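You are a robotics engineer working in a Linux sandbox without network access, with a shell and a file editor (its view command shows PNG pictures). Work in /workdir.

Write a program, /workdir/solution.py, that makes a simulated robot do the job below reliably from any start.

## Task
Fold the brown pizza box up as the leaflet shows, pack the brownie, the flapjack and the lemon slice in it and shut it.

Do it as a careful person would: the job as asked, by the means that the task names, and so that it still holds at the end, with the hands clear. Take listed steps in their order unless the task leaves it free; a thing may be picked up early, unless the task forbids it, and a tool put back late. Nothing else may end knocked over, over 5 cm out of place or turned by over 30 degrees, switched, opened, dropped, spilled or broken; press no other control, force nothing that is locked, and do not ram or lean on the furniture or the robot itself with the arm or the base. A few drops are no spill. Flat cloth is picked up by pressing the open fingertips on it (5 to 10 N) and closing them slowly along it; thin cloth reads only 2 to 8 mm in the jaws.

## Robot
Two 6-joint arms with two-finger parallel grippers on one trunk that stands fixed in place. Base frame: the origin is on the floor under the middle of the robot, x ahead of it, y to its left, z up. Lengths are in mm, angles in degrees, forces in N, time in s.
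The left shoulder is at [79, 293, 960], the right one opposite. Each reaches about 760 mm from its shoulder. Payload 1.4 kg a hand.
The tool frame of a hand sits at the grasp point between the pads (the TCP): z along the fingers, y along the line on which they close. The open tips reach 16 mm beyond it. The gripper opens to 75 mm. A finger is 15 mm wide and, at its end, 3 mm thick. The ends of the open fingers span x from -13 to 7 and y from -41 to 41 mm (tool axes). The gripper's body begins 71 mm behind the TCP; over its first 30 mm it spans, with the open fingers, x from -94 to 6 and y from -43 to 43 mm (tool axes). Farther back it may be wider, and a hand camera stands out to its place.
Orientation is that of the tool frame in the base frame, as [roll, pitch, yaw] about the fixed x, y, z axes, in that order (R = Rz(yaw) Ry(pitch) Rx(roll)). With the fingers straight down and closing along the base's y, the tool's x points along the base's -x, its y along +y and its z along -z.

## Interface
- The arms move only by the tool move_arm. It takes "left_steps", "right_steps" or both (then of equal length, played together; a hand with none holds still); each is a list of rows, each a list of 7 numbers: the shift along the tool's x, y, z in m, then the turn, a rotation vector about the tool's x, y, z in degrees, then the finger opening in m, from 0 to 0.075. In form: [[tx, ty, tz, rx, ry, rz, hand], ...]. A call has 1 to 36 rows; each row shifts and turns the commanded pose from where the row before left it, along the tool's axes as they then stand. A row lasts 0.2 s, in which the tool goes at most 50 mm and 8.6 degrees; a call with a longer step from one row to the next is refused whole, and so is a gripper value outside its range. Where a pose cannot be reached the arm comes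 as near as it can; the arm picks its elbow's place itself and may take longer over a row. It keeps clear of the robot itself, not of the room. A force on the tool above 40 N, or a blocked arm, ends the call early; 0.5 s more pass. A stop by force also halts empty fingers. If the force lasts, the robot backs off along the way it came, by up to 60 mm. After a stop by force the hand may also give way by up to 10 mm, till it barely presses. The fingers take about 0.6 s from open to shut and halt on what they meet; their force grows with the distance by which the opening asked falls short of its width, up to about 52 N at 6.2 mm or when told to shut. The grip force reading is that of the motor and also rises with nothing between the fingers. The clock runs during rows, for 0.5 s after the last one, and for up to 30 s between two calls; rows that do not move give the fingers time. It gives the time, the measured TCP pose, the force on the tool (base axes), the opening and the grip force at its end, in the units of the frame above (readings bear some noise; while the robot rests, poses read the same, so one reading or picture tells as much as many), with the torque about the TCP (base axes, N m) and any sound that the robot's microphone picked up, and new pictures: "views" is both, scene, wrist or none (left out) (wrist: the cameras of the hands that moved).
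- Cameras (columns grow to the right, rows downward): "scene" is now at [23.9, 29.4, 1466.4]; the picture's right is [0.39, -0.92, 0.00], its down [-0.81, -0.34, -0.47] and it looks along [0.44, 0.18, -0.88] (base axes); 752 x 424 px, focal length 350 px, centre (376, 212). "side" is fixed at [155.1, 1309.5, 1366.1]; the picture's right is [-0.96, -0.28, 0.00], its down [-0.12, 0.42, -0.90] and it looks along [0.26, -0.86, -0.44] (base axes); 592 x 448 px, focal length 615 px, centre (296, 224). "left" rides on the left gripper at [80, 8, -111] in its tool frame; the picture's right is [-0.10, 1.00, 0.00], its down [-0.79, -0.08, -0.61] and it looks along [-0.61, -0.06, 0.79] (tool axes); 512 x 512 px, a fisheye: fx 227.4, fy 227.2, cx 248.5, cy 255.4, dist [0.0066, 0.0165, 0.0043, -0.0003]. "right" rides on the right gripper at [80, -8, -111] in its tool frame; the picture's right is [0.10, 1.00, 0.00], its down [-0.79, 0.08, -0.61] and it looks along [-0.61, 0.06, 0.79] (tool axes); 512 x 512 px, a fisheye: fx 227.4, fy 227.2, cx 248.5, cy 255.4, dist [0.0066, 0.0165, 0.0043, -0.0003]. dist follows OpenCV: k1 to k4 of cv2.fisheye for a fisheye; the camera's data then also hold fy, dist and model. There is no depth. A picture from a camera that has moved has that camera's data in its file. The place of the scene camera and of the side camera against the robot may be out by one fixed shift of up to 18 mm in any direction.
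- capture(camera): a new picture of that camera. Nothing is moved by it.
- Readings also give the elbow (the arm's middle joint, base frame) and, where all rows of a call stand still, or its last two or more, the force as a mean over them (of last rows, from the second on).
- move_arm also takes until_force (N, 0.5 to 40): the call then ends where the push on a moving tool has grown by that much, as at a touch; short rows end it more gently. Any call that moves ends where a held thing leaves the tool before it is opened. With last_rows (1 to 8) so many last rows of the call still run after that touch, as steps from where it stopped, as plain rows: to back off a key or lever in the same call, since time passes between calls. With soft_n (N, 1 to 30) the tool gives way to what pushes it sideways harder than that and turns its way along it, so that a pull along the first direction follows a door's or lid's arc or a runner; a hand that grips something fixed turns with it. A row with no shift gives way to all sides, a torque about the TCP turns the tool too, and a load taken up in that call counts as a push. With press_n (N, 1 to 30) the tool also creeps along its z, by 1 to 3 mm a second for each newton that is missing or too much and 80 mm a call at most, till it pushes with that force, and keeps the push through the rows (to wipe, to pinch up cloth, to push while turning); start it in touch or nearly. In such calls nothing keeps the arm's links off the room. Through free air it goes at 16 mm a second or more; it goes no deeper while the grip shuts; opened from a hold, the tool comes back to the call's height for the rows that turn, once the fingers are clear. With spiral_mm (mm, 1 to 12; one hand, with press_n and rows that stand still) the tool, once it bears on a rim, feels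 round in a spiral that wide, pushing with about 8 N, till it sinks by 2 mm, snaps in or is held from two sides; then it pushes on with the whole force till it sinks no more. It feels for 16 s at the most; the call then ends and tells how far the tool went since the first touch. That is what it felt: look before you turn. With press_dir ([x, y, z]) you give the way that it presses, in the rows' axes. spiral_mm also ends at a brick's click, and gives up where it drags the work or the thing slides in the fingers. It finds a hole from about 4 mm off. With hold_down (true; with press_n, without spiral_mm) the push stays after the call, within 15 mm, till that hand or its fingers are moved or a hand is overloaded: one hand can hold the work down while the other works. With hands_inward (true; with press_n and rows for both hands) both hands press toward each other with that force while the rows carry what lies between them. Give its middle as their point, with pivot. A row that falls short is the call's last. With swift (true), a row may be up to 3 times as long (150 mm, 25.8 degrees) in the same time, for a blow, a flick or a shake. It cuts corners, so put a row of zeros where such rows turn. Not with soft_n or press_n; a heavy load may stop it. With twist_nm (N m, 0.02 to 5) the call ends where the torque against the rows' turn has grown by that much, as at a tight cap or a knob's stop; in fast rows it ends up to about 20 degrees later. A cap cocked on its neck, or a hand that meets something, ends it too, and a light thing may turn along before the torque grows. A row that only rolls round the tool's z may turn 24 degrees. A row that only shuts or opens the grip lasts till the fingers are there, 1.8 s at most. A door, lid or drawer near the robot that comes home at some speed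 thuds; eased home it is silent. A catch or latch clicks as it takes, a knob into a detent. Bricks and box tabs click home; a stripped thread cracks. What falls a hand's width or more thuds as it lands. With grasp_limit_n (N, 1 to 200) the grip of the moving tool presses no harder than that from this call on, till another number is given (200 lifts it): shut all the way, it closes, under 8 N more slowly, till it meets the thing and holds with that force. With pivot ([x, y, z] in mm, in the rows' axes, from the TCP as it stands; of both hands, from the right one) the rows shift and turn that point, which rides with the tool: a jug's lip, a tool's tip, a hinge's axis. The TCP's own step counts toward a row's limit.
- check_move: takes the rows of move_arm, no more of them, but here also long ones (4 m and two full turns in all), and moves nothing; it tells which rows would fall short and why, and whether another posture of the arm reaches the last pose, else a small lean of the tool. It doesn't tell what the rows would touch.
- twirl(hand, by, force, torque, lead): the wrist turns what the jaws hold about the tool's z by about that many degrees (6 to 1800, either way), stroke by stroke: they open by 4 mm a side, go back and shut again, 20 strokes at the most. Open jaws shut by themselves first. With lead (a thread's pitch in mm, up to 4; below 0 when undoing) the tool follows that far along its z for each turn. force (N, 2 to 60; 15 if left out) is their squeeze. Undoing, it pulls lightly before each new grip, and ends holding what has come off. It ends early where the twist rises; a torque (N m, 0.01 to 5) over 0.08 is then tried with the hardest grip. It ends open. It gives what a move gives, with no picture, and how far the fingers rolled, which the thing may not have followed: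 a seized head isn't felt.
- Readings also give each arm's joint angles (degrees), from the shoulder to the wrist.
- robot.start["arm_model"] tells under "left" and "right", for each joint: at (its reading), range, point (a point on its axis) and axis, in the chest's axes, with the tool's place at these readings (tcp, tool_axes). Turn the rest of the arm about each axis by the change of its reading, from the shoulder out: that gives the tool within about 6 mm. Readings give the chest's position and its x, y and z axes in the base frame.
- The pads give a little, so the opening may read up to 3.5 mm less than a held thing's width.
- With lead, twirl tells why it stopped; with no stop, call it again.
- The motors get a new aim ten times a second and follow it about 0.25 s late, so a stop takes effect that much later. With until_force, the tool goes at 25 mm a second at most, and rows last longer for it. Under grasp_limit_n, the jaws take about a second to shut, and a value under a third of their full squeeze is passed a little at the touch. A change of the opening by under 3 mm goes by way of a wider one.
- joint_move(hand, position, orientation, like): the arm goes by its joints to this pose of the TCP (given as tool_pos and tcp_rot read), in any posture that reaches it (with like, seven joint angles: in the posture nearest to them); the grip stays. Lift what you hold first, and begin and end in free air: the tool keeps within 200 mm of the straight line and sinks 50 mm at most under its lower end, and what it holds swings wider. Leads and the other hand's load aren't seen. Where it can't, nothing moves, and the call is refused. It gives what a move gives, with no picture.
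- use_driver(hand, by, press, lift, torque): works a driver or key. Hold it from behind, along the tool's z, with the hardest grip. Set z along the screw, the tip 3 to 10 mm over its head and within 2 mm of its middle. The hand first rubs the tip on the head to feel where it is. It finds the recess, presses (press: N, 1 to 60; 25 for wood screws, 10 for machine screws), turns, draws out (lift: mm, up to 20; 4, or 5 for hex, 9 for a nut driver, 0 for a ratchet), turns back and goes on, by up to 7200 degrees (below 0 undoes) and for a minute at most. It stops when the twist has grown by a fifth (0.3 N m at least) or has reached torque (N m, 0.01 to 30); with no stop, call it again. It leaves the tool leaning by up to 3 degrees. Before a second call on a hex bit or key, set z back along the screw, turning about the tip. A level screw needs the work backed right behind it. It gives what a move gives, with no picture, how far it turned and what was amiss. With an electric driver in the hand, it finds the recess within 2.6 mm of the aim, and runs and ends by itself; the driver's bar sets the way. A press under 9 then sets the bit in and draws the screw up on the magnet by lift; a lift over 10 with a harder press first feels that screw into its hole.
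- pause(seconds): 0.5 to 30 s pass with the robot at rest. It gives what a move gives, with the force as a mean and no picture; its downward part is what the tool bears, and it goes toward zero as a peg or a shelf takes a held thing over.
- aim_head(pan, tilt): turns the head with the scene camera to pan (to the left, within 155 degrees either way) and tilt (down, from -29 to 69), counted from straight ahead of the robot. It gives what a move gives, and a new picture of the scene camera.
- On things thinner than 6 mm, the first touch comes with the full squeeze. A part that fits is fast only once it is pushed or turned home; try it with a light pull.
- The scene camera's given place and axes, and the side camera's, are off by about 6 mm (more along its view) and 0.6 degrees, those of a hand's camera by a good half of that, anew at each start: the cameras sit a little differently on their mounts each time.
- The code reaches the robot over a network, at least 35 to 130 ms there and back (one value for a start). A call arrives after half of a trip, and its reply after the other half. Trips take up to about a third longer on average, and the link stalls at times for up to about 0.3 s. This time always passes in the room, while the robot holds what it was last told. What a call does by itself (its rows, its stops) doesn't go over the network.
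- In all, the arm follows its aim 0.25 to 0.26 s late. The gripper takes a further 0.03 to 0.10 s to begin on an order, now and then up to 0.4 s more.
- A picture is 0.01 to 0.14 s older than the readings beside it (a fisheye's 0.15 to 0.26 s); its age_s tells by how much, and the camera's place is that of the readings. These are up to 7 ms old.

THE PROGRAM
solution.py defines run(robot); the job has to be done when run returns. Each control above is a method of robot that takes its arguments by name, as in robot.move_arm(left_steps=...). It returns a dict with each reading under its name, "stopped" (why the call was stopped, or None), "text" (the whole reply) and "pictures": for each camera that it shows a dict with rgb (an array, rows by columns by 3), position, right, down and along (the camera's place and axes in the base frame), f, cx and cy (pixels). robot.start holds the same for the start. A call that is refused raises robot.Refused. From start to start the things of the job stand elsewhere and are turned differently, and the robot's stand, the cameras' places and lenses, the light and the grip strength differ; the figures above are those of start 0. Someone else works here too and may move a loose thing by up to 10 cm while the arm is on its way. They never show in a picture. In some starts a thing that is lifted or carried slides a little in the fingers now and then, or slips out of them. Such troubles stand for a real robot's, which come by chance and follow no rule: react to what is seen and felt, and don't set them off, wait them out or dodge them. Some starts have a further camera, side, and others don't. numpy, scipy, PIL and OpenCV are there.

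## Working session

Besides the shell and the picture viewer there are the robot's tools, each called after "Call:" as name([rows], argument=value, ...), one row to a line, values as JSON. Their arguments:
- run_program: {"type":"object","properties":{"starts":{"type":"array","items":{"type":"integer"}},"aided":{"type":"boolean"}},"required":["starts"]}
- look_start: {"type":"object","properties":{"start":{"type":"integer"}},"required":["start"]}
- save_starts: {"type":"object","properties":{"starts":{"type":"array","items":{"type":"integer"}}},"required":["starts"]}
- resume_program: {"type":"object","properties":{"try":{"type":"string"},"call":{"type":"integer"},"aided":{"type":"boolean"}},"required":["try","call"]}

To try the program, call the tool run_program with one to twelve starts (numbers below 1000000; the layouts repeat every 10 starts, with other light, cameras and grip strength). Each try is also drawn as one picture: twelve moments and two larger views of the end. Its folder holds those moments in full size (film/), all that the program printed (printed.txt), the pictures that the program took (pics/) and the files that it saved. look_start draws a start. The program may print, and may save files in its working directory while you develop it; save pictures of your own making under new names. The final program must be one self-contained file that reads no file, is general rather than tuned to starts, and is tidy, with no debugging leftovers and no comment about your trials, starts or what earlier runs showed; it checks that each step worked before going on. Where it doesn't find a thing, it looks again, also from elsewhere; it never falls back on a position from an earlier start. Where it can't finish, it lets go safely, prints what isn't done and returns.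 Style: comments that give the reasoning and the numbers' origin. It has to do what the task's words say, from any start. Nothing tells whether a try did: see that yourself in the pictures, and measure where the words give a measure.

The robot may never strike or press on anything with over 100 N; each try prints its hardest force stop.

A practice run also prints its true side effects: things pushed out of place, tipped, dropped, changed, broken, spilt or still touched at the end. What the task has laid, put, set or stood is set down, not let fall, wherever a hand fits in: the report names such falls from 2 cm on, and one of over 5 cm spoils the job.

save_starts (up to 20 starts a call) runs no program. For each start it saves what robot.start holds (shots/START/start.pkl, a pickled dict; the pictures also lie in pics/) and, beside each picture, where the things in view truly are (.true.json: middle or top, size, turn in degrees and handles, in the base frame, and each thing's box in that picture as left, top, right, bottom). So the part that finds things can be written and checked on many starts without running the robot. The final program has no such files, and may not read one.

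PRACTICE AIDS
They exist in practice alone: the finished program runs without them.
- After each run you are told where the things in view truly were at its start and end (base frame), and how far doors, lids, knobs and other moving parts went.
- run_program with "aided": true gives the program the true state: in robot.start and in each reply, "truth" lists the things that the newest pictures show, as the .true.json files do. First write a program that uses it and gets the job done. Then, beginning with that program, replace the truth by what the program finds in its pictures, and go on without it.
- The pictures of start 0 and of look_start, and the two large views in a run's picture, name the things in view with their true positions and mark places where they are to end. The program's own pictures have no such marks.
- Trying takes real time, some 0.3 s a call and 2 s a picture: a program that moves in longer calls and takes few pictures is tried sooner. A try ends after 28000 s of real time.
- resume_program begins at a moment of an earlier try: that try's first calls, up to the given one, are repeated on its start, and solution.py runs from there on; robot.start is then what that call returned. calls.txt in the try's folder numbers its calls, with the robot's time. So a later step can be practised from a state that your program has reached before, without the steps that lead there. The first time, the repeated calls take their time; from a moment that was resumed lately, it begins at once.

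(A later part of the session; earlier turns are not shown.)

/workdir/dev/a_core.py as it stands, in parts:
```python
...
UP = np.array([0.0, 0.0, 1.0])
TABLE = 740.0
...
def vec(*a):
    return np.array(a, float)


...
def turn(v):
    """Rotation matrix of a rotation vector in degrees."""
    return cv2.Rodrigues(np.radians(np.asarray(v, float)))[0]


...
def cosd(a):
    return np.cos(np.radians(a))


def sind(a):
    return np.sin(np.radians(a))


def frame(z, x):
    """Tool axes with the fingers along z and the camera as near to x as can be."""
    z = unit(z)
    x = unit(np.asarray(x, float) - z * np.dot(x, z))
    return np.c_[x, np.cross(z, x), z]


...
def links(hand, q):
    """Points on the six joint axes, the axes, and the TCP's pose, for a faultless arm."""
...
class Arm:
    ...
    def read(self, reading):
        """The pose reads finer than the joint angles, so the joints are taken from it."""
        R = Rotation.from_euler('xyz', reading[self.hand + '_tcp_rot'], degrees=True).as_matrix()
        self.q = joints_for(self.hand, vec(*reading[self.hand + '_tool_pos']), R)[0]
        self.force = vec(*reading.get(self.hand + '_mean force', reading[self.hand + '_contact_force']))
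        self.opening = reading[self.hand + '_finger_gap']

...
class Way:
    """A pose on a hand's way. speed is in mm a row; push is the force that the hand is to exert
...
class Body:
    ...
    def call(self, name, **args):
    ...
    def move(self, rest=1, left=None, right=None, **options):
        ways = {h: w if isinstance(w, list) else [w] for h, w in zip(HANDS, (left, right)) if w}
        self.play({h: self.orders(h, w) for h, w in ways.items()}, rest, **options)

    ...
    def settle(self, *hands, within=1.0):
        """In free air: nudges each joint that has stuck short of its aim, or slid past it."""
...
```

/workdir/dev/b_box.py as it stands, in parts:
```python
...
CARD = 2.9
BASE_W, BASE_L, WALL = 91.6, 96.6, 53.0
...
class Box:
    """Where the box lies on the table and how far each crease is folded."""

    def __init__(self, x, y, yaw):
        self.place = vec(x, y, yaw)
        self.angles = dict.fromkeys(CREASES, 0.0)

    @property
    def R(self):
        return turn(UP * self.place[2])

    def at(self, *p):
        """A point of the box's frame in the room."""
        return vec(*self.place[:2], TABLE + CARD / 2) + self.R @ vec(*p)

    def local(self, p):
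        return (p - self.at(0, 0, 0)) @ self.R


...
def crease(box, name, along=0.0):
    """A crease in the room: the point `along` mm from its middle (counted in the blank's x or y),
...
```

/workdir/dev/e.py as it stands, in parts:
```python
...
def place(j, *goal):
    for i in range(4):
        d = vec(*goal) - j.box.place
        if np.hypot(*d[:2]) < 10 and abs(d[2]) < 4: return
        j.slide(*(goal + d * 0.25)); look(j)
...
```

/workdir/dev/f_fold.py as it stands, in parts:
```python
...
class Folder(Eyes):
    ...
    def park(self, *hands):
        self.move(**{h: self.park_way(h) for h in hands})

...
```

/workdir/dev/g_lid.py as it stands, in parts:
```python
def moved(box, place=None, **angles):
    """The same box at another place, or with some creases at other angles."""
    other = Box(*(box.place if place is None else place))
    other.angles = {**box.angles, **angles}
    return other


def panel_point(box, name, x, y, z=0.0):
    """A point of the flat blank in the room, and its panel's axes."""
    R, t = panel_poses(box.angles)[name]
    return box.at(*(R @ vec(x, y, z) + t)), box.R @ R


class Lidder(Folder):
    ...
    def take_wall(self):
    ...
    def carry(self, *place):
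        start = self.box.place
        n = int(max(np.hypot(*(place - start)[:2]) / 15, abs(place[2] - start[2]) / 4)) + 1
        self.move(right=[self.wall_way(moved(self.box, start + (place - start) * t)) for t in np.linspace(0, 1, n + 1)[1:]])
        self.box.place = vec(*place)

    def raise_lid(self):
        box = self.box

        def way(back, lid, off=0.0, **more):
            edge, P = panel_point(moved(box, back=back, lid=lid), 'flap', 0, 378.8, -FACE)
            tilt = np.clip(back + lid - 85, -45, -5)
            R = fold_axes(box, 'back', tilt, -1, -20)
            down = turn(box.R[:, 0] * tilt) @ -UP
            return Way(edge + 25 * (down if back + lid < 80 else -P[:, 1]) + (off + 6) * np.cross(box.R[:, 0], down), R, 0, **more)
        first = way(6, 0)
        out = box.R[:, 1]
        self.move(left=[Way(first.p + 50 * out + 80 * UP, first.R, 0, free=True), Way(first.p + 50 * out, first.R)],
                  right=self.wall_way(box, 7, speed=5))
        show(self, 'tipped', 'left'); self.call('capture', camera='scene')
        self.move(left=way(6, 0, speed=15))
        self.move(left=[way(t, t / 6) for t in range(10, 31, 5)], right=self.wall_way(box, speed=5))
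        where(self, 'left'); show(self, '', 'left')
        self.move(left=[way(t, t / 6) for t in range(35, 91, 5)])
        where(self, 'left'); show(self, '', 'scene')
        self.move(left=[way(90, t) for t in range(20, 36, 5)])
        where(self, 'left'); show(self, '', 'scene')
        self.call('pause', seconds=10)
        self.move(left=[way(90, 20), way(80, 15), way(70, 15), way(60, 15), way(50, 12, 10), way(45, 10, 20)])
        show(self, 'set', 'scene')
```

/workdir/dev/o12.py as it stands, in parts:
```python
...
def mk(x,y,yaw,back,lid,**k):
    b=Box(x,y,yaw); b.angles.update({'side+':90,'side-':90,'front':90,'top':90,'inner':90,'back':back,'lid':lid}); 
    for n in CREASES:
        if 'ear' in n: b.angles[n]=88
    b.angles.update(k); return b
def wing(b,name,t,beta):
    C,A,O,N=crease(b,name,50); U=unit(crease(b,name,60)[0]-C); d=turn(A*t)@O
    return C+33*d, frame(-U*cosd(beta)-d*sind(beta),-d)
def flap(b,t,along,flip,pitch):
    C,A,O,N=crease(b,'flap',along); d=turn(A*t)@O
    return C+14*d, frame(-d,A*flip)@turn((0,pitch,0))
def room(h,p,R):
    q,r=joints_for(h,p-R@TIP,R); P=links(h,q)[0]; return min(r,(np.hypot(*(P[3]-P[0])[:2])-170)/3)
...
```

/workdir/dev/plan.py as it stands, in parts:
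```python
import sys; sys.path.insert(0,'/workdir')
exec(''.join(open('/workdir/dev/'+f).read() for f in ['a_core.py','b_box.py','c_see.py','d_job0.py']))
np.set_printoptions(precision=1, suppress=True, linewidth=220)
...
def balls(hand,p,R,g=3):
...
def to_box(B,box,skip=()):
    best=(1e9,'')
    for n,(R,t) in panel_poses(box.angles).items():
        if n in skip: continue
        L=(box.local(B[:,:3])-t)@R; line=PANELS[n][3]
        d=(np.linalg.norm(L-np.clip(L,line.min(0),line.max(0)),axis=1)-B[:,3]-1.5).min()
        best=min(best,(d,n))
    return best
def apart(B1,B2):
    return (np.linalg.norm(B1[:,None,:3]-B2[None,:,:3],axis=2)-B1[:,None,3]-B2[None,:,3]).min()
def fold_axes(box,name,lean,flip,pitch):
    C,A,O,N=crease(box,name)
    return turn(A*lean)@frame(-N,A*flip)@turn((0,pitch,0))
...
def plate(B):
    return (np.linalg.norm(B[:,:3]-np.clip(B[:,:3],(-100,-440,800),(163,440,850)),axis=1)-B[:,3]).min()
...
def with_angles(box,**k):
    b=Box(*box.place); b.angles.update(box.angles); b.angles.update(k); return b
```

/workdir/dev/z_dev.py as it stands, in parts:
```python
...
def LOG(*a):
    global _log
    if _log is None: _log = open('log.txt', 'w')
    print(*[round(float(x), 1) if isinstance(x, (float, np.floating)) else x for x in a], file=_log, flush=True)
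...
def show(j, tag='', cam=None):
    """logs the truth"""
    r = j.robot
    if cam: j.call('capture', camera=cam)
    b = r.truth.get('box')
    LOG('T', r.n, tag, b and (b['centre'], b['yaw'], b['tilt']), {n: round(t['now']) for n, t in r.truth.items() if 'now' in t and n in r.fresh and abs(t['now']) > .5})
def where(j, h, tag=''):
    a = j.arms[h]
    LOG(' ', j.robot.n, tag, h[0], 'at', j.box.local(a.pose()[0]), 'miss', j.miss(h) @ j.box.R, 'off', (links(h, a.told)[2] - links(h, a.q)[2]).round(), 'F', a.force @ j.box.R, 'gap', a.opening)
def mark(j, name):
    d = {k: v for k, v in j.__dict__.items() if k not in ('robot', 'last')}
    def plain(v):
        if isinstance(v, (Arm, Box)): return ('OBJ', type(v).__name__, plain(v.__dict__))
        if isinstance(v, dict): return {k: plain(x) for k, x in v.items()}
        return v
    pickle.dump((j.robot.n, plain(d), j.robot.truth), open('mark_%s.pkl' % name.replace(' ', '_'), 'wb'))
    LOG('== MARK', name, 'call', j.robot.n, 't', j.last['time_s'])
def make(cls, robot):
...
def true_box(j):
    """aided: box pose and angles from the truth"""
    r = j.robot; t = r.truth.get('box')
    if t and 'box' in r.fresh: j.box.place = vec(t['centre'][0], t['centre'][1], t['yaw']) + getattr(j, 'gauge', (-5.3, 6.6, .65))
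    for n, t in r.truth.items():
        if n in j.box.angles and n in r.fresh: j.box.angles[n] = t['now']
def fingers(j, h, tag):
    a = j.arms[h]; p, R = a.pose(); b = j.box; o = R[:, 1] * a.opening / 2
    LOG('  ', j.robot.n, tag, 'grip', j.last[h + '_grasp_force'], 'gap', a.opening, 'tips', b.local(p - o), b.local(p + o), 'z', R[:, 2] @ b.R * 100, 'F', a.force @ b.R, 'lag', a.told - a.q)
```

View /workdir/tmp/a.png

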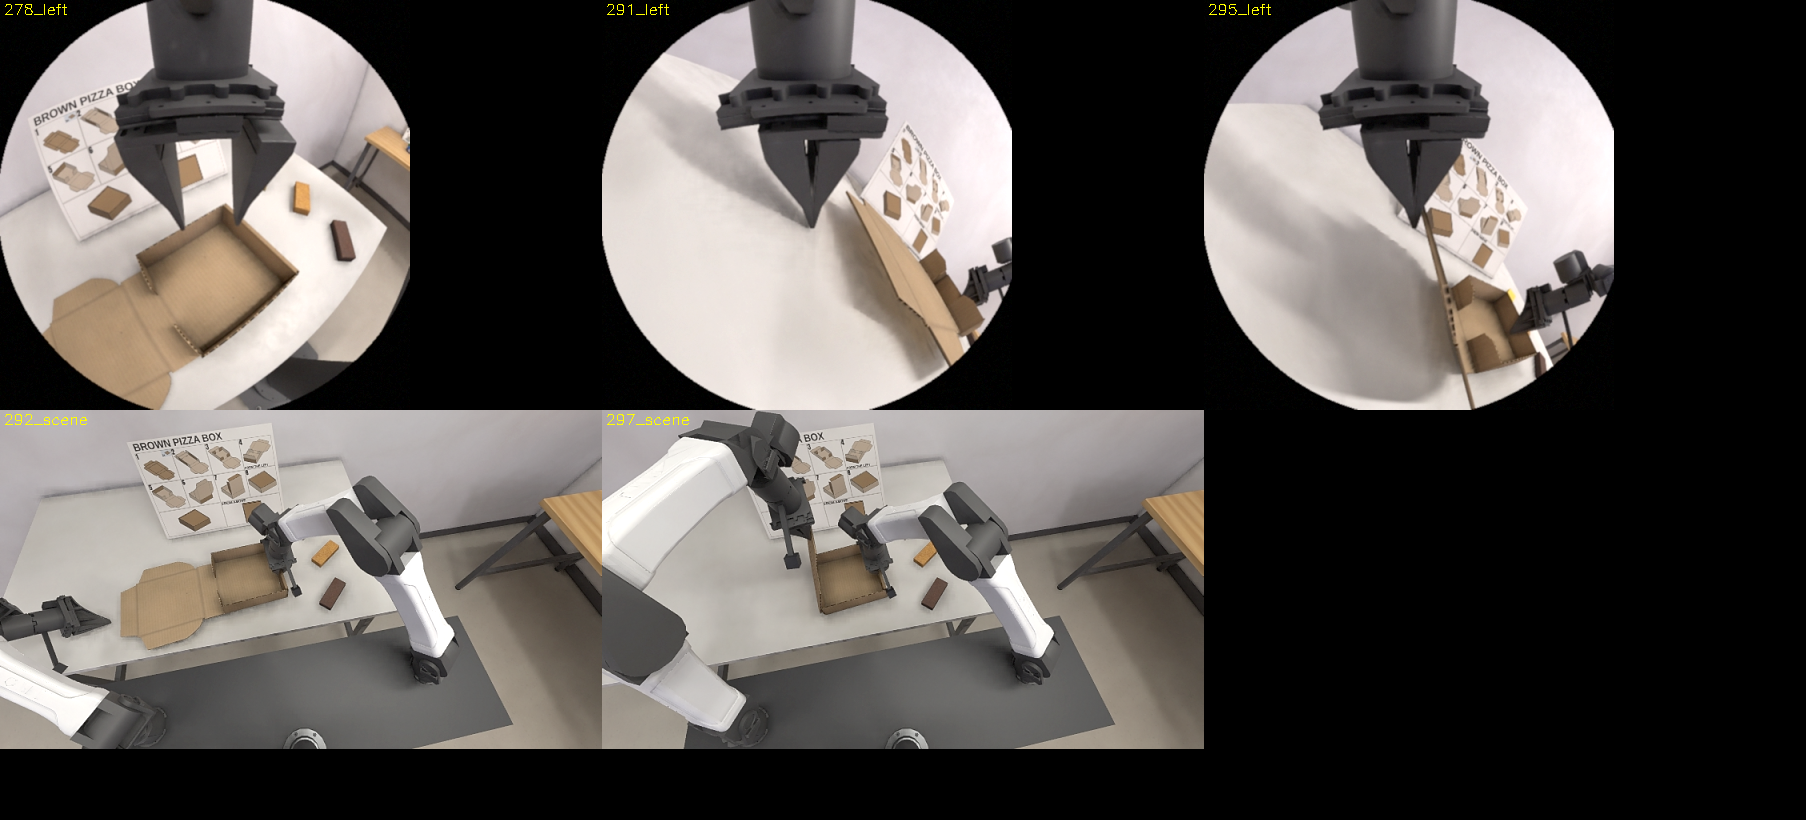

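```bash
cd /workdir/dev; python3 - <<'EOF'
s=open('g_lid.py').read()
s=s.replace("""        show(self, 'tipped', 'left'); self.call('capture', camera='scene')
""","").replace("""        where(self, 'left'); show(self, '', 'left')
""","").replace("""        where(self, 'left'); show(self, '', 'scene')
        self.move(left=[way(90, t) for t in range(20, 36, 5)])
        where(self, 'left'); show(self, '', 'scene')
""","""        self.move(left=[way(90, t) for t in (20, 25)])
        where(self, 'left'); show(self, '', 'left')
""")
s+='''
    def fold_wing(self, name, first, beta=18, until=155, back=None):
        box = self.box

        def way(t, out=0.0, gap=None, box=box, twist=0.0, **more):
            C, A, O, _ = crease(box, name, 52)
            along = panel_point(box, 'lid', 0, 0)[1][:, 1]
            d = turn(A * t) @ O
            R = frame(-along * cosd(beta) - d * sind(beta), -d)
            return Way(C + 33 * d - out * R[:, 2], R, gap, twist=twist * A, **more)
        now = box.angles[name]
        # The jaws come down askew to the wing and turn it as they shut.
        shift = way(now).p - way(first).p
        above = [way(first, out, 60, free=free) for out, free in ((90, True), (45, False), (0, False))]
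        for w in above:
            w.p = w.p + 0.5 * shift
        self.move(left=above[:2])
        self.settle('left', within=2)
        show(self, 'above', 'left')
        self.move(left=above[2])
        self.move(left=way(first, gap=0), rest=4)
        fingers(self, 'left', 'pinched'); show(self, '', 'left')
        for part in np.array_split(np.linspace(first, until, 17)[1:], 2):
            self.move(left=[way(t, twist=0.25) for t in part])
            fingers(self, 'left', part[-1]); show(self, '', 'left')
        self.call('pause', seconds=8)
        self.move(left=[way(t) for t in np.linspace(until, 90, 8)[1:]])
        self.move(left=way(90, gap=35), rest=3)
        self.move(left=way(90, 90))
        show(self, 'set', 'left')
'''
open('g_lid.py','w').write(s)
s=open('z_dev.py').read()
s=s.replace("def fingers(j","""def true_back(j):
    r = j.robot; true_box(j)
    if 'back' not in r.fresh and 'lid' in r.fresh:
        c = vec(*r.truth['lid']['centre']) + (-5.3, 6.6, 0)
        j.box.angles['back'] = min(np.arange(0, 100, .5), key=lambda t: np.linalg.norm(panel_point(moved(j.box, back=t), 'lid', 0, 241.2)[0] - c))
    LOG('  back', j.box.angles['back'], 'lid', j.box.angles['lid'], j.box.place)
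def fingers(j""")
open('z_dev.py','w').write(s)
EOF
cat > o13.py <<'EOF'
exec(open('plan.py').read())
import itertools
exec(open('o12.py').read().split('res=[]')[0].split('import itertools')[1])
res=[]
for x,y,yaw in itertools.product((380,400,420,440),(20,50,80,110),(10,20,30,40,50)):
    out=[]
    for name in ('wing+','wing-'):
        best=(-99,)
        for first in (0,15,30,45):
            b=mk(x,y,yaw,52,12)
            r=min(room('left',*wing(b,name,t,18)) for t in (first,70,110,155))
            best=max(best,(min(round(r),16),-first,round(r)))
        out.append(best)
    p=b.at(-10,-93,20); rr=room('right',p,frame(-UP,-b.R[:,0])@turn((0,-18,0)))
    res.append((min(min(o[0] for o in out),round(rr)),out[0][1]+out[1][1],x,y,yaw,out,round(rr)))
for r in sorted(res,reverse=True)[:14]: print(r)
EOF
python3 o13.py
```

```text
(16, 0, 440, 20, 50, [(16, 0, 22), (16, 0, 26)], 29)
(16, 0, 420, 20, 50, [(16, 0, 18), (16, 0, 20)], 41)
(16, -15, 440, 20, 40, [(16, 0, 18), (16, -15, 21)], 41)
(15, 0, 440, 50, 50, [(15, 0, 15), (16, 0, 23)], 19)
(15, -15, 420, 20, 40, [(15, 0, 15), (16, -15, 21)], 53)
(15, -30, 440, 50, 40, [(15, 0, 15), (16, -30, 20)], 31)
(13, 0, 400, 20, 50, [(13, 0, 13), (14, 0, 14)], 52)
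(12, -45, 420, 20, 30, [(12, 0, 12), (16, -45, 19)], 60)
(12, -45, 400, 20, 30, [(12, 0, 12), (16, -45, 17)], 63)
(11, -45, 440, 80, 40, [(11, 0, 11), (16, -45, 17)], 20)
(10, 0, 420, 50, 50, [(10, 0, 10), (16, 0, 17)], 31)
(10, -15, 400, 20, 40, [(10, 0, 10), (16, -15, 21)], 60)
(10, -30, 420, 50, 40, [(10, 0, 10), (16, -30, 18)], 42)
(9, -15, 440, 80, 50, [(10, 0, 10), (16, -15, 21)], 9)
```

```bash
cd /workdir/dev; cat > e2.py <<'EOF'
def run(robot):
    j = make(Lidder, robot); b = j.box
    j.park('left'); j.take_wall(); j.carry(420, 95, 8)
    j.raise_lid(); b.angles.update(back=52, lid=10)
    p, R = j.arms['left'].aim; j.move(left=Way(p + 70 * UP, R))
    j.carry(438, 28, 46); show(j, '', 'left'); show(j, '', 'scene'); keep = b.place.copy(); true_back(j); b.place = keep; mark(j, 'J')
    j.fold_wing('wing+', 0); show(j, '', 'scene'); true_back(j); b.place = keep; mark(j, 'K')
    j.fold_wing('wing-', 10); show(j, '', 'scene'); true_back(j); b.place = keep; mark(j, 'L')
EOF
../mk -r 061 I f_fold.py g_lid.py e2.py && ./dry
```

```text
resume 061_start4 call 233
left run:1018 fold_wing:919 8 [370. 299. 986.] [-20.  19.  87.  79.  56.  19.]
left run:1018 fold_wing:931 7 [ 367.  218. 1014.] [ 16.  12.  78.  80.  83. -29.]
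left run:1019 fold_wing:919 8 [ 353.  197. 1011.] [ 22.  11.  81.  79.  86. -29.]
left run:1019 fold_wing:931 10 [ 246.   93. 1014.] [48.  3. 89. 77. 88.  2.]
dry ok
```

Call:
resume_program(try="061_start4", call=233, aided=true)

```text
start 4: the program crashed; ended at 511 s after 43 calls; force stops 0; side effects: bake box front is still touched; bake box inner is still touched; picture: runs/063_start4/film.png
truly, at the start (base frame, mm): brown pizza box middle [389.0, 133.0, 741.0], turned -11.0 degrees; brownie middle [327.0, -165.0, 750.0], turned 137.0 degrees; brown pizza box inside top [389.0, 135.0, 743.0], turned -11.0 degrees; flapjack middle [475.0, -177.0, 750.0], turned 128.0 degrees; lemon slice middle [594.0, -144.0, 750.0], turned 126.0 degrees; brown pizza box left side middle [273.0, 156.0, 741.0], turned to 0.0 degrees (shut 90.0, open 0.0); brown pizza box back wall middle [412.0, 254.0, 741.0], turned to -0.0 degrees (shut 90.0, open 0.0); brown pizza box left back ear middle [296.0, 276.0, 741.0], turned to 0.0 degrees (shut 90.0, open 0.0); brown pizza box right side middle [505.0, 110.0, 741.0], turned to 0.0 degrees (shut 90.0, open 0.0); brown pizza box front wall middle [365.0, 12.0, 741.0], turned to -0.0 degrees (shut 90.0, open 0.0); brown pizza box left front ear middle [249.0, 35.0, 741.0], turned to -0.0 degrees (shut 90.0, open 0.0); brown pizza box right back ear middle [528.0, 230.0, 741.0], turned to 0.0 degrees (shut 90.0, open 0.0); brown pizza box wall top middle [359.0, -17.0, 741.0], turned to -0.0 degrees (shut 90.0, open 0.0); brown pizza box lid middle [435.0, 370.0, 741.0], turned to 0.0 degrees (shut 90.0, open 0.0); brown pizza box left lid wing middle [330.0, 394.0, 741.0], turned to 0.0 degrees (shut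 90.0, open 0.0); brown pizza box inner wall middle [353.0, -46.0, 741.0], turned to -0.0 degrees (shut 90.0, open 0.0)
truly, at the end (base frame, mm): brown pizza box middle [442.0, 22.0, 742.0], turned 45.0 degrees; brownie middle [327.0, -165.0, 750.0], turned 137.0 degrees; brown pizza box inside top [441.0, 24.0, 743.0], turned 45.0 degrees; flapjack middle [475.0, -177.0, 750.0], turned 128.0 degrees; lemon slice middle [594.0, -144.0, 750.0], turned 126.0 degrees; brown pizza box inner wall middle [506.0, -41.0, 770.0], turned to 103.2 degrees (shut 90.0, open 0.0); brown pizza box front wall middle [511.0, -46.0, 768.0], turned to 89.7 degrees (shut 90.0, open 0.0); brown pizza box wall top middle [508.0, -43.0, 795.0], turned to 77.2 degrees (shut 90.0, open 0.0); brown pizza box left front ear middle [464.0, -88.0, 769.0], turned to 89.6 degrees (shut 90.0, open 0.0); brown pizza box left lid wing middle [222.0, 88.0, 844.0], turned to 0.4 degrees (shut 90.0, open 0.0); brown pizza box right front ear middle [552.0, 2.0, 769.0], turned to 89.6 degrees (shut 90.0, open 0.0); brown pizza box left side middle [377.0, -43.0, 768.0], turned to 88.7 degrees (shut 90.0, open 0.0); brown pizza box lid flap middle [242.0, 219.0, 922.0], turned to -7.2 degrees (shut 90.0, open 0.0); brown pizza box right side middle [507.0, 88.0, 768.0], turned to 88.7 degrees (shut 90.0, open 0.0); brown pizza box lid middle [299.0, 163.0, 842.0], turned to 7.7 degrees (shut 90.0, open 0.0); brown pizza box left back ear middle [330.0, 45.0, 769.0], turned to 85.7 degrees (shut 90.0, open 0.0)
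truly, parts that move: brown pizza box left side turns from 90 (shut) to 0 (open) degrees: 0 at the start, 0 to 88.8 on the way, 88.7 at the end; brown pizza box back wall turns from 90 (shut) to 0 (open) degrees: -0 at the start, -0.1 to 37.1 on the way, 37 at the end; brown pizza box left back ear turns from 90 (shut) to 0 (open) degrees: 0 at the start, 0 to 85.8 on the way, 85.7 at the end; brown pizza box right side turns from 90 (shut) to 0 (open) degrees: 0 at the start, 0 to 88.8 on the way, 88.7 at the end; brown pizza box front wall turns from 90 (shut) to 0 (open) degrees: -0 at the start, -0 to 90.4 on the way, 89.7 at the end; brown pizza box left front ear turns from 90 (shut) to 0 (open) degrees: -0 at the start, -0 to 89.9 on the way, 89.6 at the end; brown pizza box right back ear turns from 90 (shut) to 0 (open) degrees: 0 at the start, 0 to 85.2 on the way, 85.1 at the end; brown pizza box wall top turns from 90 (shut) to 0 (open) degrees: -0 at the start, -0 to 78.2 on the way, 77.2 at the end
Traceback (most recent call last):
  File "solution.py", line 1019, in run
    j.fold_wing('wing-', 10); show(j, '', 'scene'); true_back(j); b.place = keep; mark(j, 'L')
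    ~~~~~~~~~~~^^^^^^^^^^^^^
  File "solution.py", line 922, in fold_wing
    self.move(left=above[2])
    ~~~~~~~~~^^^^^^^^^^^^^^^
  File "solution.py", line 254, in move
    self.play({h: self.orders(h, w) for h, w in ways.items()}, rest, **options)
    ~~~~~~~~~^^^^^^^^^^^^^^^^^^^^^^^^^^^^^^^^^^^^^^^^^^^^^^^^^^^^^^^^^^^^^^^^^^
  File "solution.py", line 250, in play
    raise Failed('a move was cut short: ' + why)
<run_path>.Failed: a move was cut short: left hand out of reach, approached as far as the arm can: row 2 (row 2: the arm would meet the robot's body; short by 9.0 mm and 0.0 degrees)
```

```bash
cd /workdir; ./lg 220 | sed 's/side. [0-9]*, //g; s/fe. [0-9]*,* *//g; s/be. [0-9]*, //g; s/front [0-9]*, //; s/top [0-9]*, //; s/inner [0-9]*,* *//'; cd dev; ./vw . -n 5 -k 0.7 left
```

```text
 241 wall grip 56.2 gap 8.5 tips [-9.4 -97.3 18.7] [-9.3 -88.8 18.7] z [30.6 -0.5 -95.2] F [-2.2 -0.6 1.5] lag [-0.6 0.9 -0.2 0.1 0.2 0.2]
 247 l at [0.3 16.6 233.9] miss [0.3 -1. -4.3] off [6. -4. 1.] F [-4.6 4.7 -2.6] gap 0.1
T 248 ([425, 85, 742], 7, 0) {lid 24, flap 2, }
T 251 set ([425, 86, 742], 7, 0) {lid 9, flap 2, }
T 254 ([440, 23, 742], 45, 0) {back 37, flap 1, }
T 255 ([440, 23, 742], 45, 0) {back 37, flap 1, }
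 back 37 lid 10 [434.7 29.6 45.6]
== MARK J call 255 t 472.2
T 259 above ([440, 23, 741], 45, 0) {lid 8, flap 1, }
 261 pinched grip 55.8 gap 2.2 tips [116. 234.8 132.2] [116. 236.4 130.7] z [-31.1 -64.5 -69.8] F [-1. -0.2 1.3] lag [-0.3 1.1 -0.5 0.7 -1.1 -0.4]
T 262 ([440, 23, 741], 45, 0) {lid 8, flap 1, }
 263 77.5 grip 56.1 gap 2.2 tips [93.5 211.9 158.7] [95.7 212.3 158.4] z [-6.1 -42.8 -90.2] F [3.3 -2.7 0.1] lag [0.2 -1.4 0.7 -1.3 0.6 -2.3]
T 264 ([441, 26, 744], 45, 1) {lid 6, flap 1, wing+ 78, }
 265 155 grip 56 gap 2.2 tips [57.4 227.6 146.3] [58.3 226.2 147.7] z [28.8 -55.4 -78.1] F [1.9 -3.3 0.7] lag [0.4 -1.4 0.8 -1. 0.1 -3.8]
T 266 ([439, 26, 745], 46, 2) {lid 6, flap -17, wing+ 154, }
T 271 set ([442, 23, 742], 45, 0) {lid 8, flap -7, wing+ 89, }
T 272 ([442, 23, 742], 45, 0) {lid 8, flap -7, wing+ 89, }
 back 39.5 lid 7.7 [436.7 29.6 45.6]
== MARK K call 272 t 505
T 275 above ([442, 23, 742], 45, 0) {lid 8, flap -7, }
 # 276 ["left hand out of reach, approached as far as the arm can row 2 (row 2 the arm would meet the robots body; short by 9 mm and 0 degrees)"]
/workdir/runs/063_start4 ['279_left', '295_left', '301_left', '306_left', '309_left', '311_left', '313_left', '319_left', '323_left']
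```

View /workdir/tmp/a.png

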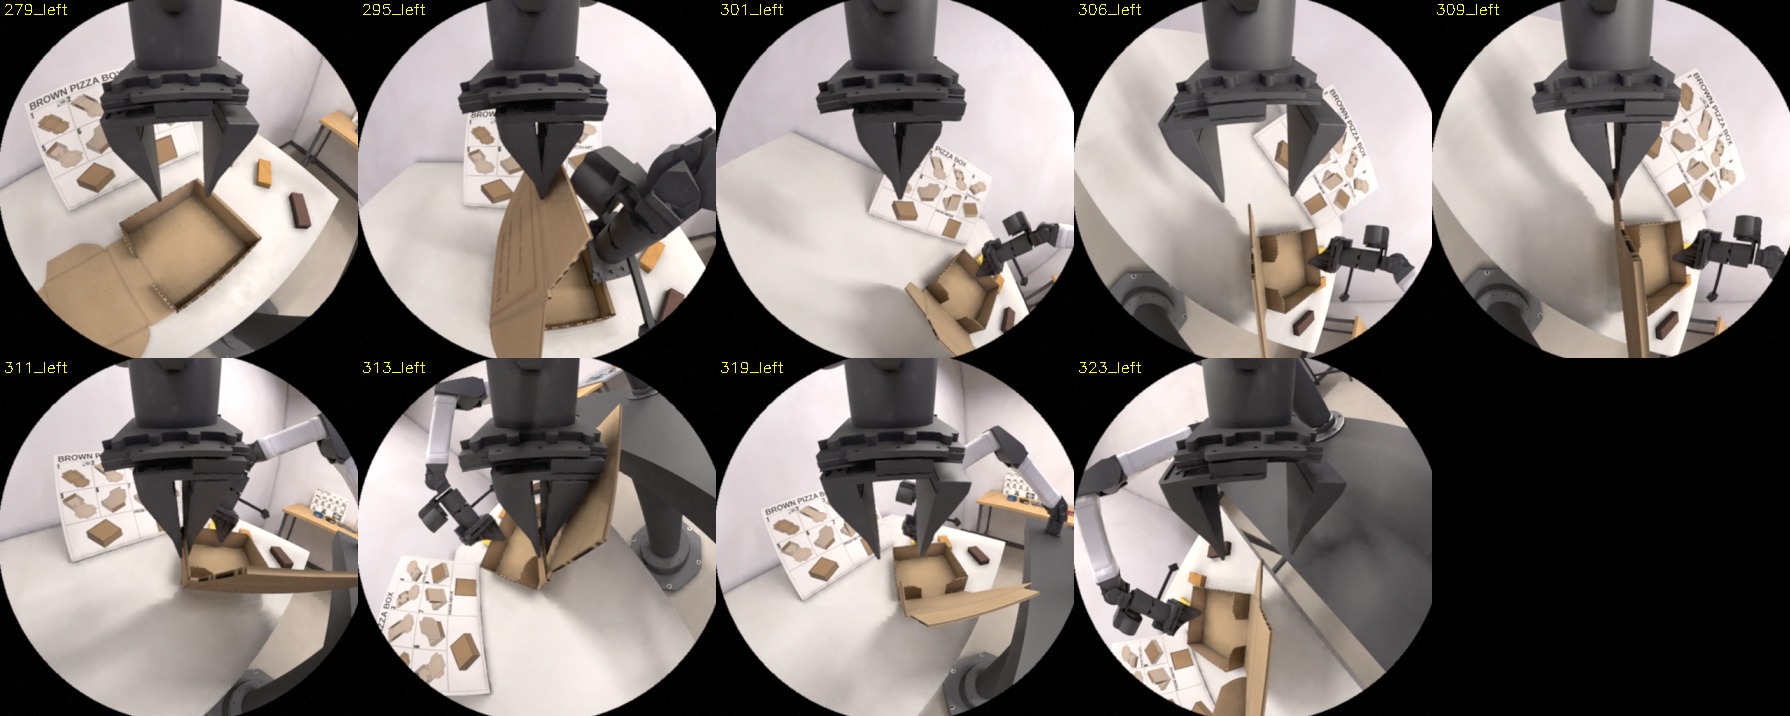

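```bash
cd /workdir/dev; python3 - <<'EOF'
s=open('b_box.py').read()
s=s.replace('''    """Where the box lies on the table and how far each crease is folded."""

    def __init__(self, x, y, yaw):
        self.place = vec(x, y, yaw)
''','''    """Where the box lies on the table, how far it is rocked forward about the foot of its
    front wall, and how far each crease is folded."""
    FOOT = vec(0, -BASE_L - CARD / 2, -CARD / 2)
    rock = 0.0

    def __init__(self, x, y, yaw, rock=0.0):
        self.place, self.rock = vec(x, y, yaw), rock
''').replace('''        return turn(UP * self.place[2])
''','''        return turn(UP * self.place[2]) @ turn((self.rock, 0, 0))
''').replace('''        return vec(*self.place[:2], TABLE + CARD / 2) + self.R @ vec(*p)
''','''        return vec(*self.place[:2], TABLE + CARD / 2) + turn(UP * self.place[2]) @ self.FOOT + self.R @ (p - self.FOOT)
''')
open('b_box.py','w').write(s)
EOF
cat > o13.py <<'EOF'
exec(open('plan.py').read())
import itertools
exec(open('o12.py').read().split('res=[]')[0].split('import itertools')[1])
def score(h,p,R,g=3):
    B,r,q=balls(h,p,R,g); P=links(h,q)[0]
    tip=np.array([[*p,5]])
    return min(r,(np.hypot(*(P[3]-P[0])[:2])-150)/3,(plate(np.r_[B[:27],tip])-20)/2), B
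def wall(b): return b.at(-10,-93.2,18.5), b.R@frame(-UP,(-1,0,0))@turn((0,-18,0))
if __name__=='__main__':
  b=mk(438,28,46,39,8); p,R=wing(b,'wing-',10,18); print('refused',p,plate(np.r_[balls('left',p,R,60)[0][:27],[[*p,5]]]))
  b=mk(420,95,8,90,32); p=b.at(0,-10,232); print('apart refused',apart(balls('left',p,fold_axes(b,'back',-5,-1,-20))[0],balls('right',*wall(b),8)[0]))
  res={'wing+':[],'wing-':[],'both':[]}
  for x,y,yaw,rock in itertools.product((400,420,440,460),(30,60,90,120),(10,20,30,40,50),(0,10,20,30)):
    b=mk(x,y,yaw,39,8); b.rock=rock
    rr,RB=score('right',*wall(b))
    if rr<14: continue
    out=[]
    for name in ('wing+','wing-'):
        best=(-99,)
        rest=[score('left',*wing(b,name,t,20)) for t in (70,110,155)]
        r0=min(min(s,apart(B,RB)/3) for s,B in rest)
        for first in (0,20,40):
            p,R=wing(b,name,first,20)
            r=min(r0,score('left',p,R,60)[0],score('left',p-50*R[:,2],R,60)[0]+5)
            best=max(best,(min(round(r),16),-first,round(r)))
        out.append(best); res[name].append((best[:2],-rock,y,x,yaw,best[2],round(rr)))
    res['both'].append((min(o[0] for o in out),-rock,y,x,yaw,out,round(rr)))
  for k in res:
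    print(k)
    for r in sorted(res[k],reverse=True)[:8]: print('  ',r)
EOF
time python3 o13.py
```

```text
refused [189.3 102.  882.4] 21.704043803344007
apart refused 24.81250484197337Traceback (most recent call last):
  File "/workdir/dev/o13.py", line 26, in <module>
    out.append(best); res[name].append((best[:2],-rock,y,x,yaw,best[2],round(rr)))
                                                               ~~~~^^^
IndexError: tuple index out of range

real	0m2.078s
user	0m1.977s
sys	0m0.106s
```

```bash
cd /workdir/dev; sed -i 's/best=(-99,)$/best=(-999,0,0)/; s/(plate(np.r_\[B\[:27\],tip\])-20)\/2/(plate(np.r_[B[:27],tip])-30)\/2/; s/apart(B,RB)\/3/(apart(B,RB)-30)\/2/' o13.py; time python3 o13.py
```

```text
refused [189.3 102.  882.4] 21.704043803344007
apart refused 24.81250484197337
wing+
   ((14, 0), -10, 30, 440, 50, 14, 14)
   ((10, 0), -10, 30, 440, 40, 10, 31)
   ((10, 0), -10, 30, 420, 50, 10, 26)
   ((9, 0), -10, 30, 460, 40, 9, 19)
   ((8, -40), 0, 30, 460, 30, 8, 38)
   ((7, 0), -10, 30, 420, 40, 7, 43)
   ((6, 0), -10, 60, 440, 40, 6, 23)
   ((5, 0), -10, 30, 400, 50, 5, 38)
wing-
   ((16, 0), -10, 30, 440, 50, 21, 14)
   ((16, -20), -10, 30, 460, 40, 19, 19)
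   ((16, -20), -10, 30, 440, 40, 18, 31)
   ((16, -20), -10, 30, 420, 40, 18, 43)
   ((16, -20), -10, 30, 400, 40, 18, 55)
   ((16, -40), -10, 60, 440, 40, 16, 23)
   ((14, 0), -10, 30, 420, 50, 14, 26)
   ((14, -40), -10, 60, 420, 40, 14, 34)
both
   (14, -10, 30, 440, 50, [(14, 0, 14), (16, 0, 21)], 14)
   (10, -10, 30, 440, 40, [(10, 0, 10), (16, -20, 18)], 31)
   (10, -10, 30, 420, 50, [(10, 0, 10), (14, 0, 14)], 26)
   (9, -10, 30, 460, 40, [(9, 0, 9), (16, -20, 19)], 19)
   (7, -10, 30, 420, 40, [(7, 0, 7), (16, -20, 18)], 43)
   (6, -10, 60, 440, 40, [(6, 0, 6), (16, -40, 16)], 23)
   (5, -10, 30, 400, 50, [(5, 0, 5), (8, 0, 8)], 38)
   (3, -20, 60, 400, 50, [(3, 0, 3), (6, 0, 6)], 18)
real	0m4.750s
user	0m4.824s
sys	0m0.067s
```

```bash
cd /workdir/dev; cat > o14.py <<'EOF'
__name__='x'
exec(open('o13.py').read())
for pl,rock,back,lid in (((440,30,45),10,39,8),((440,30,45),20,39,8),((440,30,40),0,50,15),((440,0,35),10,39,8)):
    b=mk(*pl,back,lid); b.rock=rock; rr,RB=score('right',*wall(b)); print(pl,rock,'R',round(rr),balls('right',*wall(b))[2].round())
    for name in ('wing+','wing-'):
        for t in (0,80,155):
            p,R=wing(b,name,t,20); B,r,q=balls('left',p,R); P=links('left',q)[0]
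            print('   ',name,t,p.round(),q.round(),round(r),'rad',round(np.hypot(*(P[3]-P[0])[:2])),'plate',round(plate(B[:27])),'apart',round(apart(B,RB)))
EOF
python3 o14.py
```

```text
(440, 30, 45) 10 R 23 [ 26.  59.  63.  44.  75. -16.]
    wing+ 0 [380. 260. 934.] [-16.  19. 100.  64.  52.  22.] 24 rad 350 plate 219 apart 306
    wing+ 80 [380. 222. 952.] [ 11.  12.  93.  66.  80. -24.] 22 rad 327 plate 232 apart 213
    wing+ 155 [343. 207. 942.] [ 34. -18. 133.  38. 103. -74.] 42 rad 188 plate 160 apart 218
    wing- 0 [210.  90. 934.] [ 86. -11. 134.  46. 126. -47.] 41 rad 208 plate 92 apart 196
    wing- 80 [248.  90. 952.] [ 52.  -1. 108.  60.  95.  -3.] 28 rad 268 plate 148 apart 132
    wing- 155 [263. 127. 942.] [ 17.  -8. 124.  51.  63.  35.] 37 rad 229 plate 146 apart 238
(440, 30, 45) 20 R 11 [ 22.  65.  52.  52.  65. -17.]
    wing+ 0 [407. 233. 984.] [-7. 25. 78. 80. 60. 33.] 8 rad 384 plate 280 apart 306
    wing+ 80 [409. 193. 997.] [ 17.  32.  56.  91.  85. -19.] -3 rad 401 plate 296 apart 201
    wing+ 155 [371. 179. 989.] [ 37.  -1. 106.  59. 106. -72.] 29 rad 266 plate 220 apart 193
    wing- 0 [237.  63. 984.] [ 77.  -2. 111.  63. 119. -56.] 25 rad 263 plate 149 apart 161
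    wing- 80 [277.  61. 997.] [50. 19. 75. 83. 94. -4.] 5 rad 353 plate 205 apart 107
    wing- 155 [291.  99. 989.] [23.  6. 98. 70. 68. 41.] 18 rad 299 plate 207 apart 219
(440, 30, 40) 0 R 38 [ 30.  53.  74.  35.  87. -10.]
    wing+ 0 [409. 253. 911.] [-10.  31.  86.  69.  59.  23.] 19 rad 401 plate 247 apart 264
    wing+ 80 [407. 213. 924.] [ 14.  26.  81.  71.  84. -26.] 17 rad 387 plate 249 apart 148
    wing+ 155 [369. 203. 916.] [ 32.  -6. 127.  38. 102. -81.] 37 rad 233 plate 155 apart 167
    wing- 0 [226.  99. 911.] [ 79. -10. 136.  42. 119. -60.] 39 rad 206 plate 75 apart 173
    wing- 80 [265.  94. 924.] [ 49.   9. 104.  62.  93. -11.] 26 rad 310 plate 137 apart 75
    wing- 155 [282. 130. 916.] [ 18.   5. 115.  56.  66.  30.] 32 rad 286 plate 147 apart 181
(440, 0, 35) 10 R 47 [23. 51. 80. 34. 77. -9.]
    wing+ 0 [420. 237. 934.] [-9. 33. 81. 73. 52. 17.] 15 rad 410 plate 262 apart 306
    wing+ 80 [414. 199. 952.] [ 14.  22.  81.  70.  79. -31.] 18 rad 370 plate 261 apart 216
    wing+ 155 [376. 191. 942.] [ 30. -13. 129.  34.  97. -86.] 32 rad 208 plate 171 apart 226
    wing- 0 [224.  99. 934.] [ 81. -21. 142.  38. 122. -64.] 33 rad 166 plate 94 apart 230
    wing- 80 [262.  93. 952.] [ 49.  -0. 107.  60.  92. -15.] 28 rad 270 plate 155 apart 151
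    wing- 155 [282. 126. 942.] [ 17.   2. 115.  56.  61.  23.] 32 rad 274 plate 162 apart 240
```

```bash
cd /workdir/dev; cat > o14.py <<'EOF'
__name__='x'
exec(open('o13.py').read())
res=[]
for x,y,yaw in itertools.product((410,440),(30,60,90,120),(-20,-10,0,10,20)):
    b=mk(x,y,yaw,39,8,**{'wing+':88,'wing-':88}); rr,RB=score('right',*wall(b))
    if rr<14: continue
    for back,pitch,first in itertools.product((39,28),(0,-15,-30),(0,25)):
        r=[]
        for t in (first,60,95,128):
            bb=with_angles(b,back=np.interp(t,(40,100),(39,back)),flap=t)
            p,R=flap(bb,t,-20,-1,pitch); s,B=score('left',p,R)
            r.append(round(min(s,(apart(B,RB)-30)/2,2*to_box(B[:27],bb,skip=('flap',))[0]+10)))
        res.append((min(r),x,y,yaw,back,pitch,first,r))
for r in sorted(res,reverse=True)[:14]: print(r)
print([r for r in sorted(res,reverse=True) if r[4]==39][:4])
EOF
python3 o14.py
```

```text
(31, 440, 120, -10, 28, -30, 25, [40, 54, 46, 31])
(31, 440, 60, -20, 28, -30, 25, [36, 58, 57, 31])
(30, 440, 90, -20, 28, -30, 25, [32, 58, 55, 30])
(30, 410, 60, -20, 28, -30, 25, [39, 57, 48, 30])
(29, 440, 30, -20, 28, -30, 25, [39, 58, 56, 29])
(29, 410, 120, -10, 28, -30, 25, [41, 44, 36, 29])
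(28, 440, 120, -20, 28, -30, 25, [28, 58, 54, 28])
(28, 410, 90, -20, 28, -30, 25, [35, 57, 45, 28])
(27, 410, 120, -20, 28, -30, 25, [31, 58, 44, 27])
(27, 410, 30, -20, 28, -30, 25, [42, 57, 51, 27])
(26, 440, 90, -10, 28, -30, 25, [43, 53, 47, 26])
(26, 440, 90, -10, 28, -30, 0, [28, 53, 47, 26])
(26, 410, 30, -20, 28, -30, 0, [26, 57, 51, 27])
(25, 410, 90, -10, 28, -30, 25, [44, 43, 37, 25])
[(19, 440, 30, -20, 39, -30, 25, [39, 58, 43, 19]), (19, 440, 30, -20, 39, -30, 0, [22, 58, 43, 19]), (17, 440, 90, -10, 39, -30, 25, [43, 51, 42, 17]), (17, 440, 90, -10, 39, -30, 0, [28, 51, 42, 17])]
```

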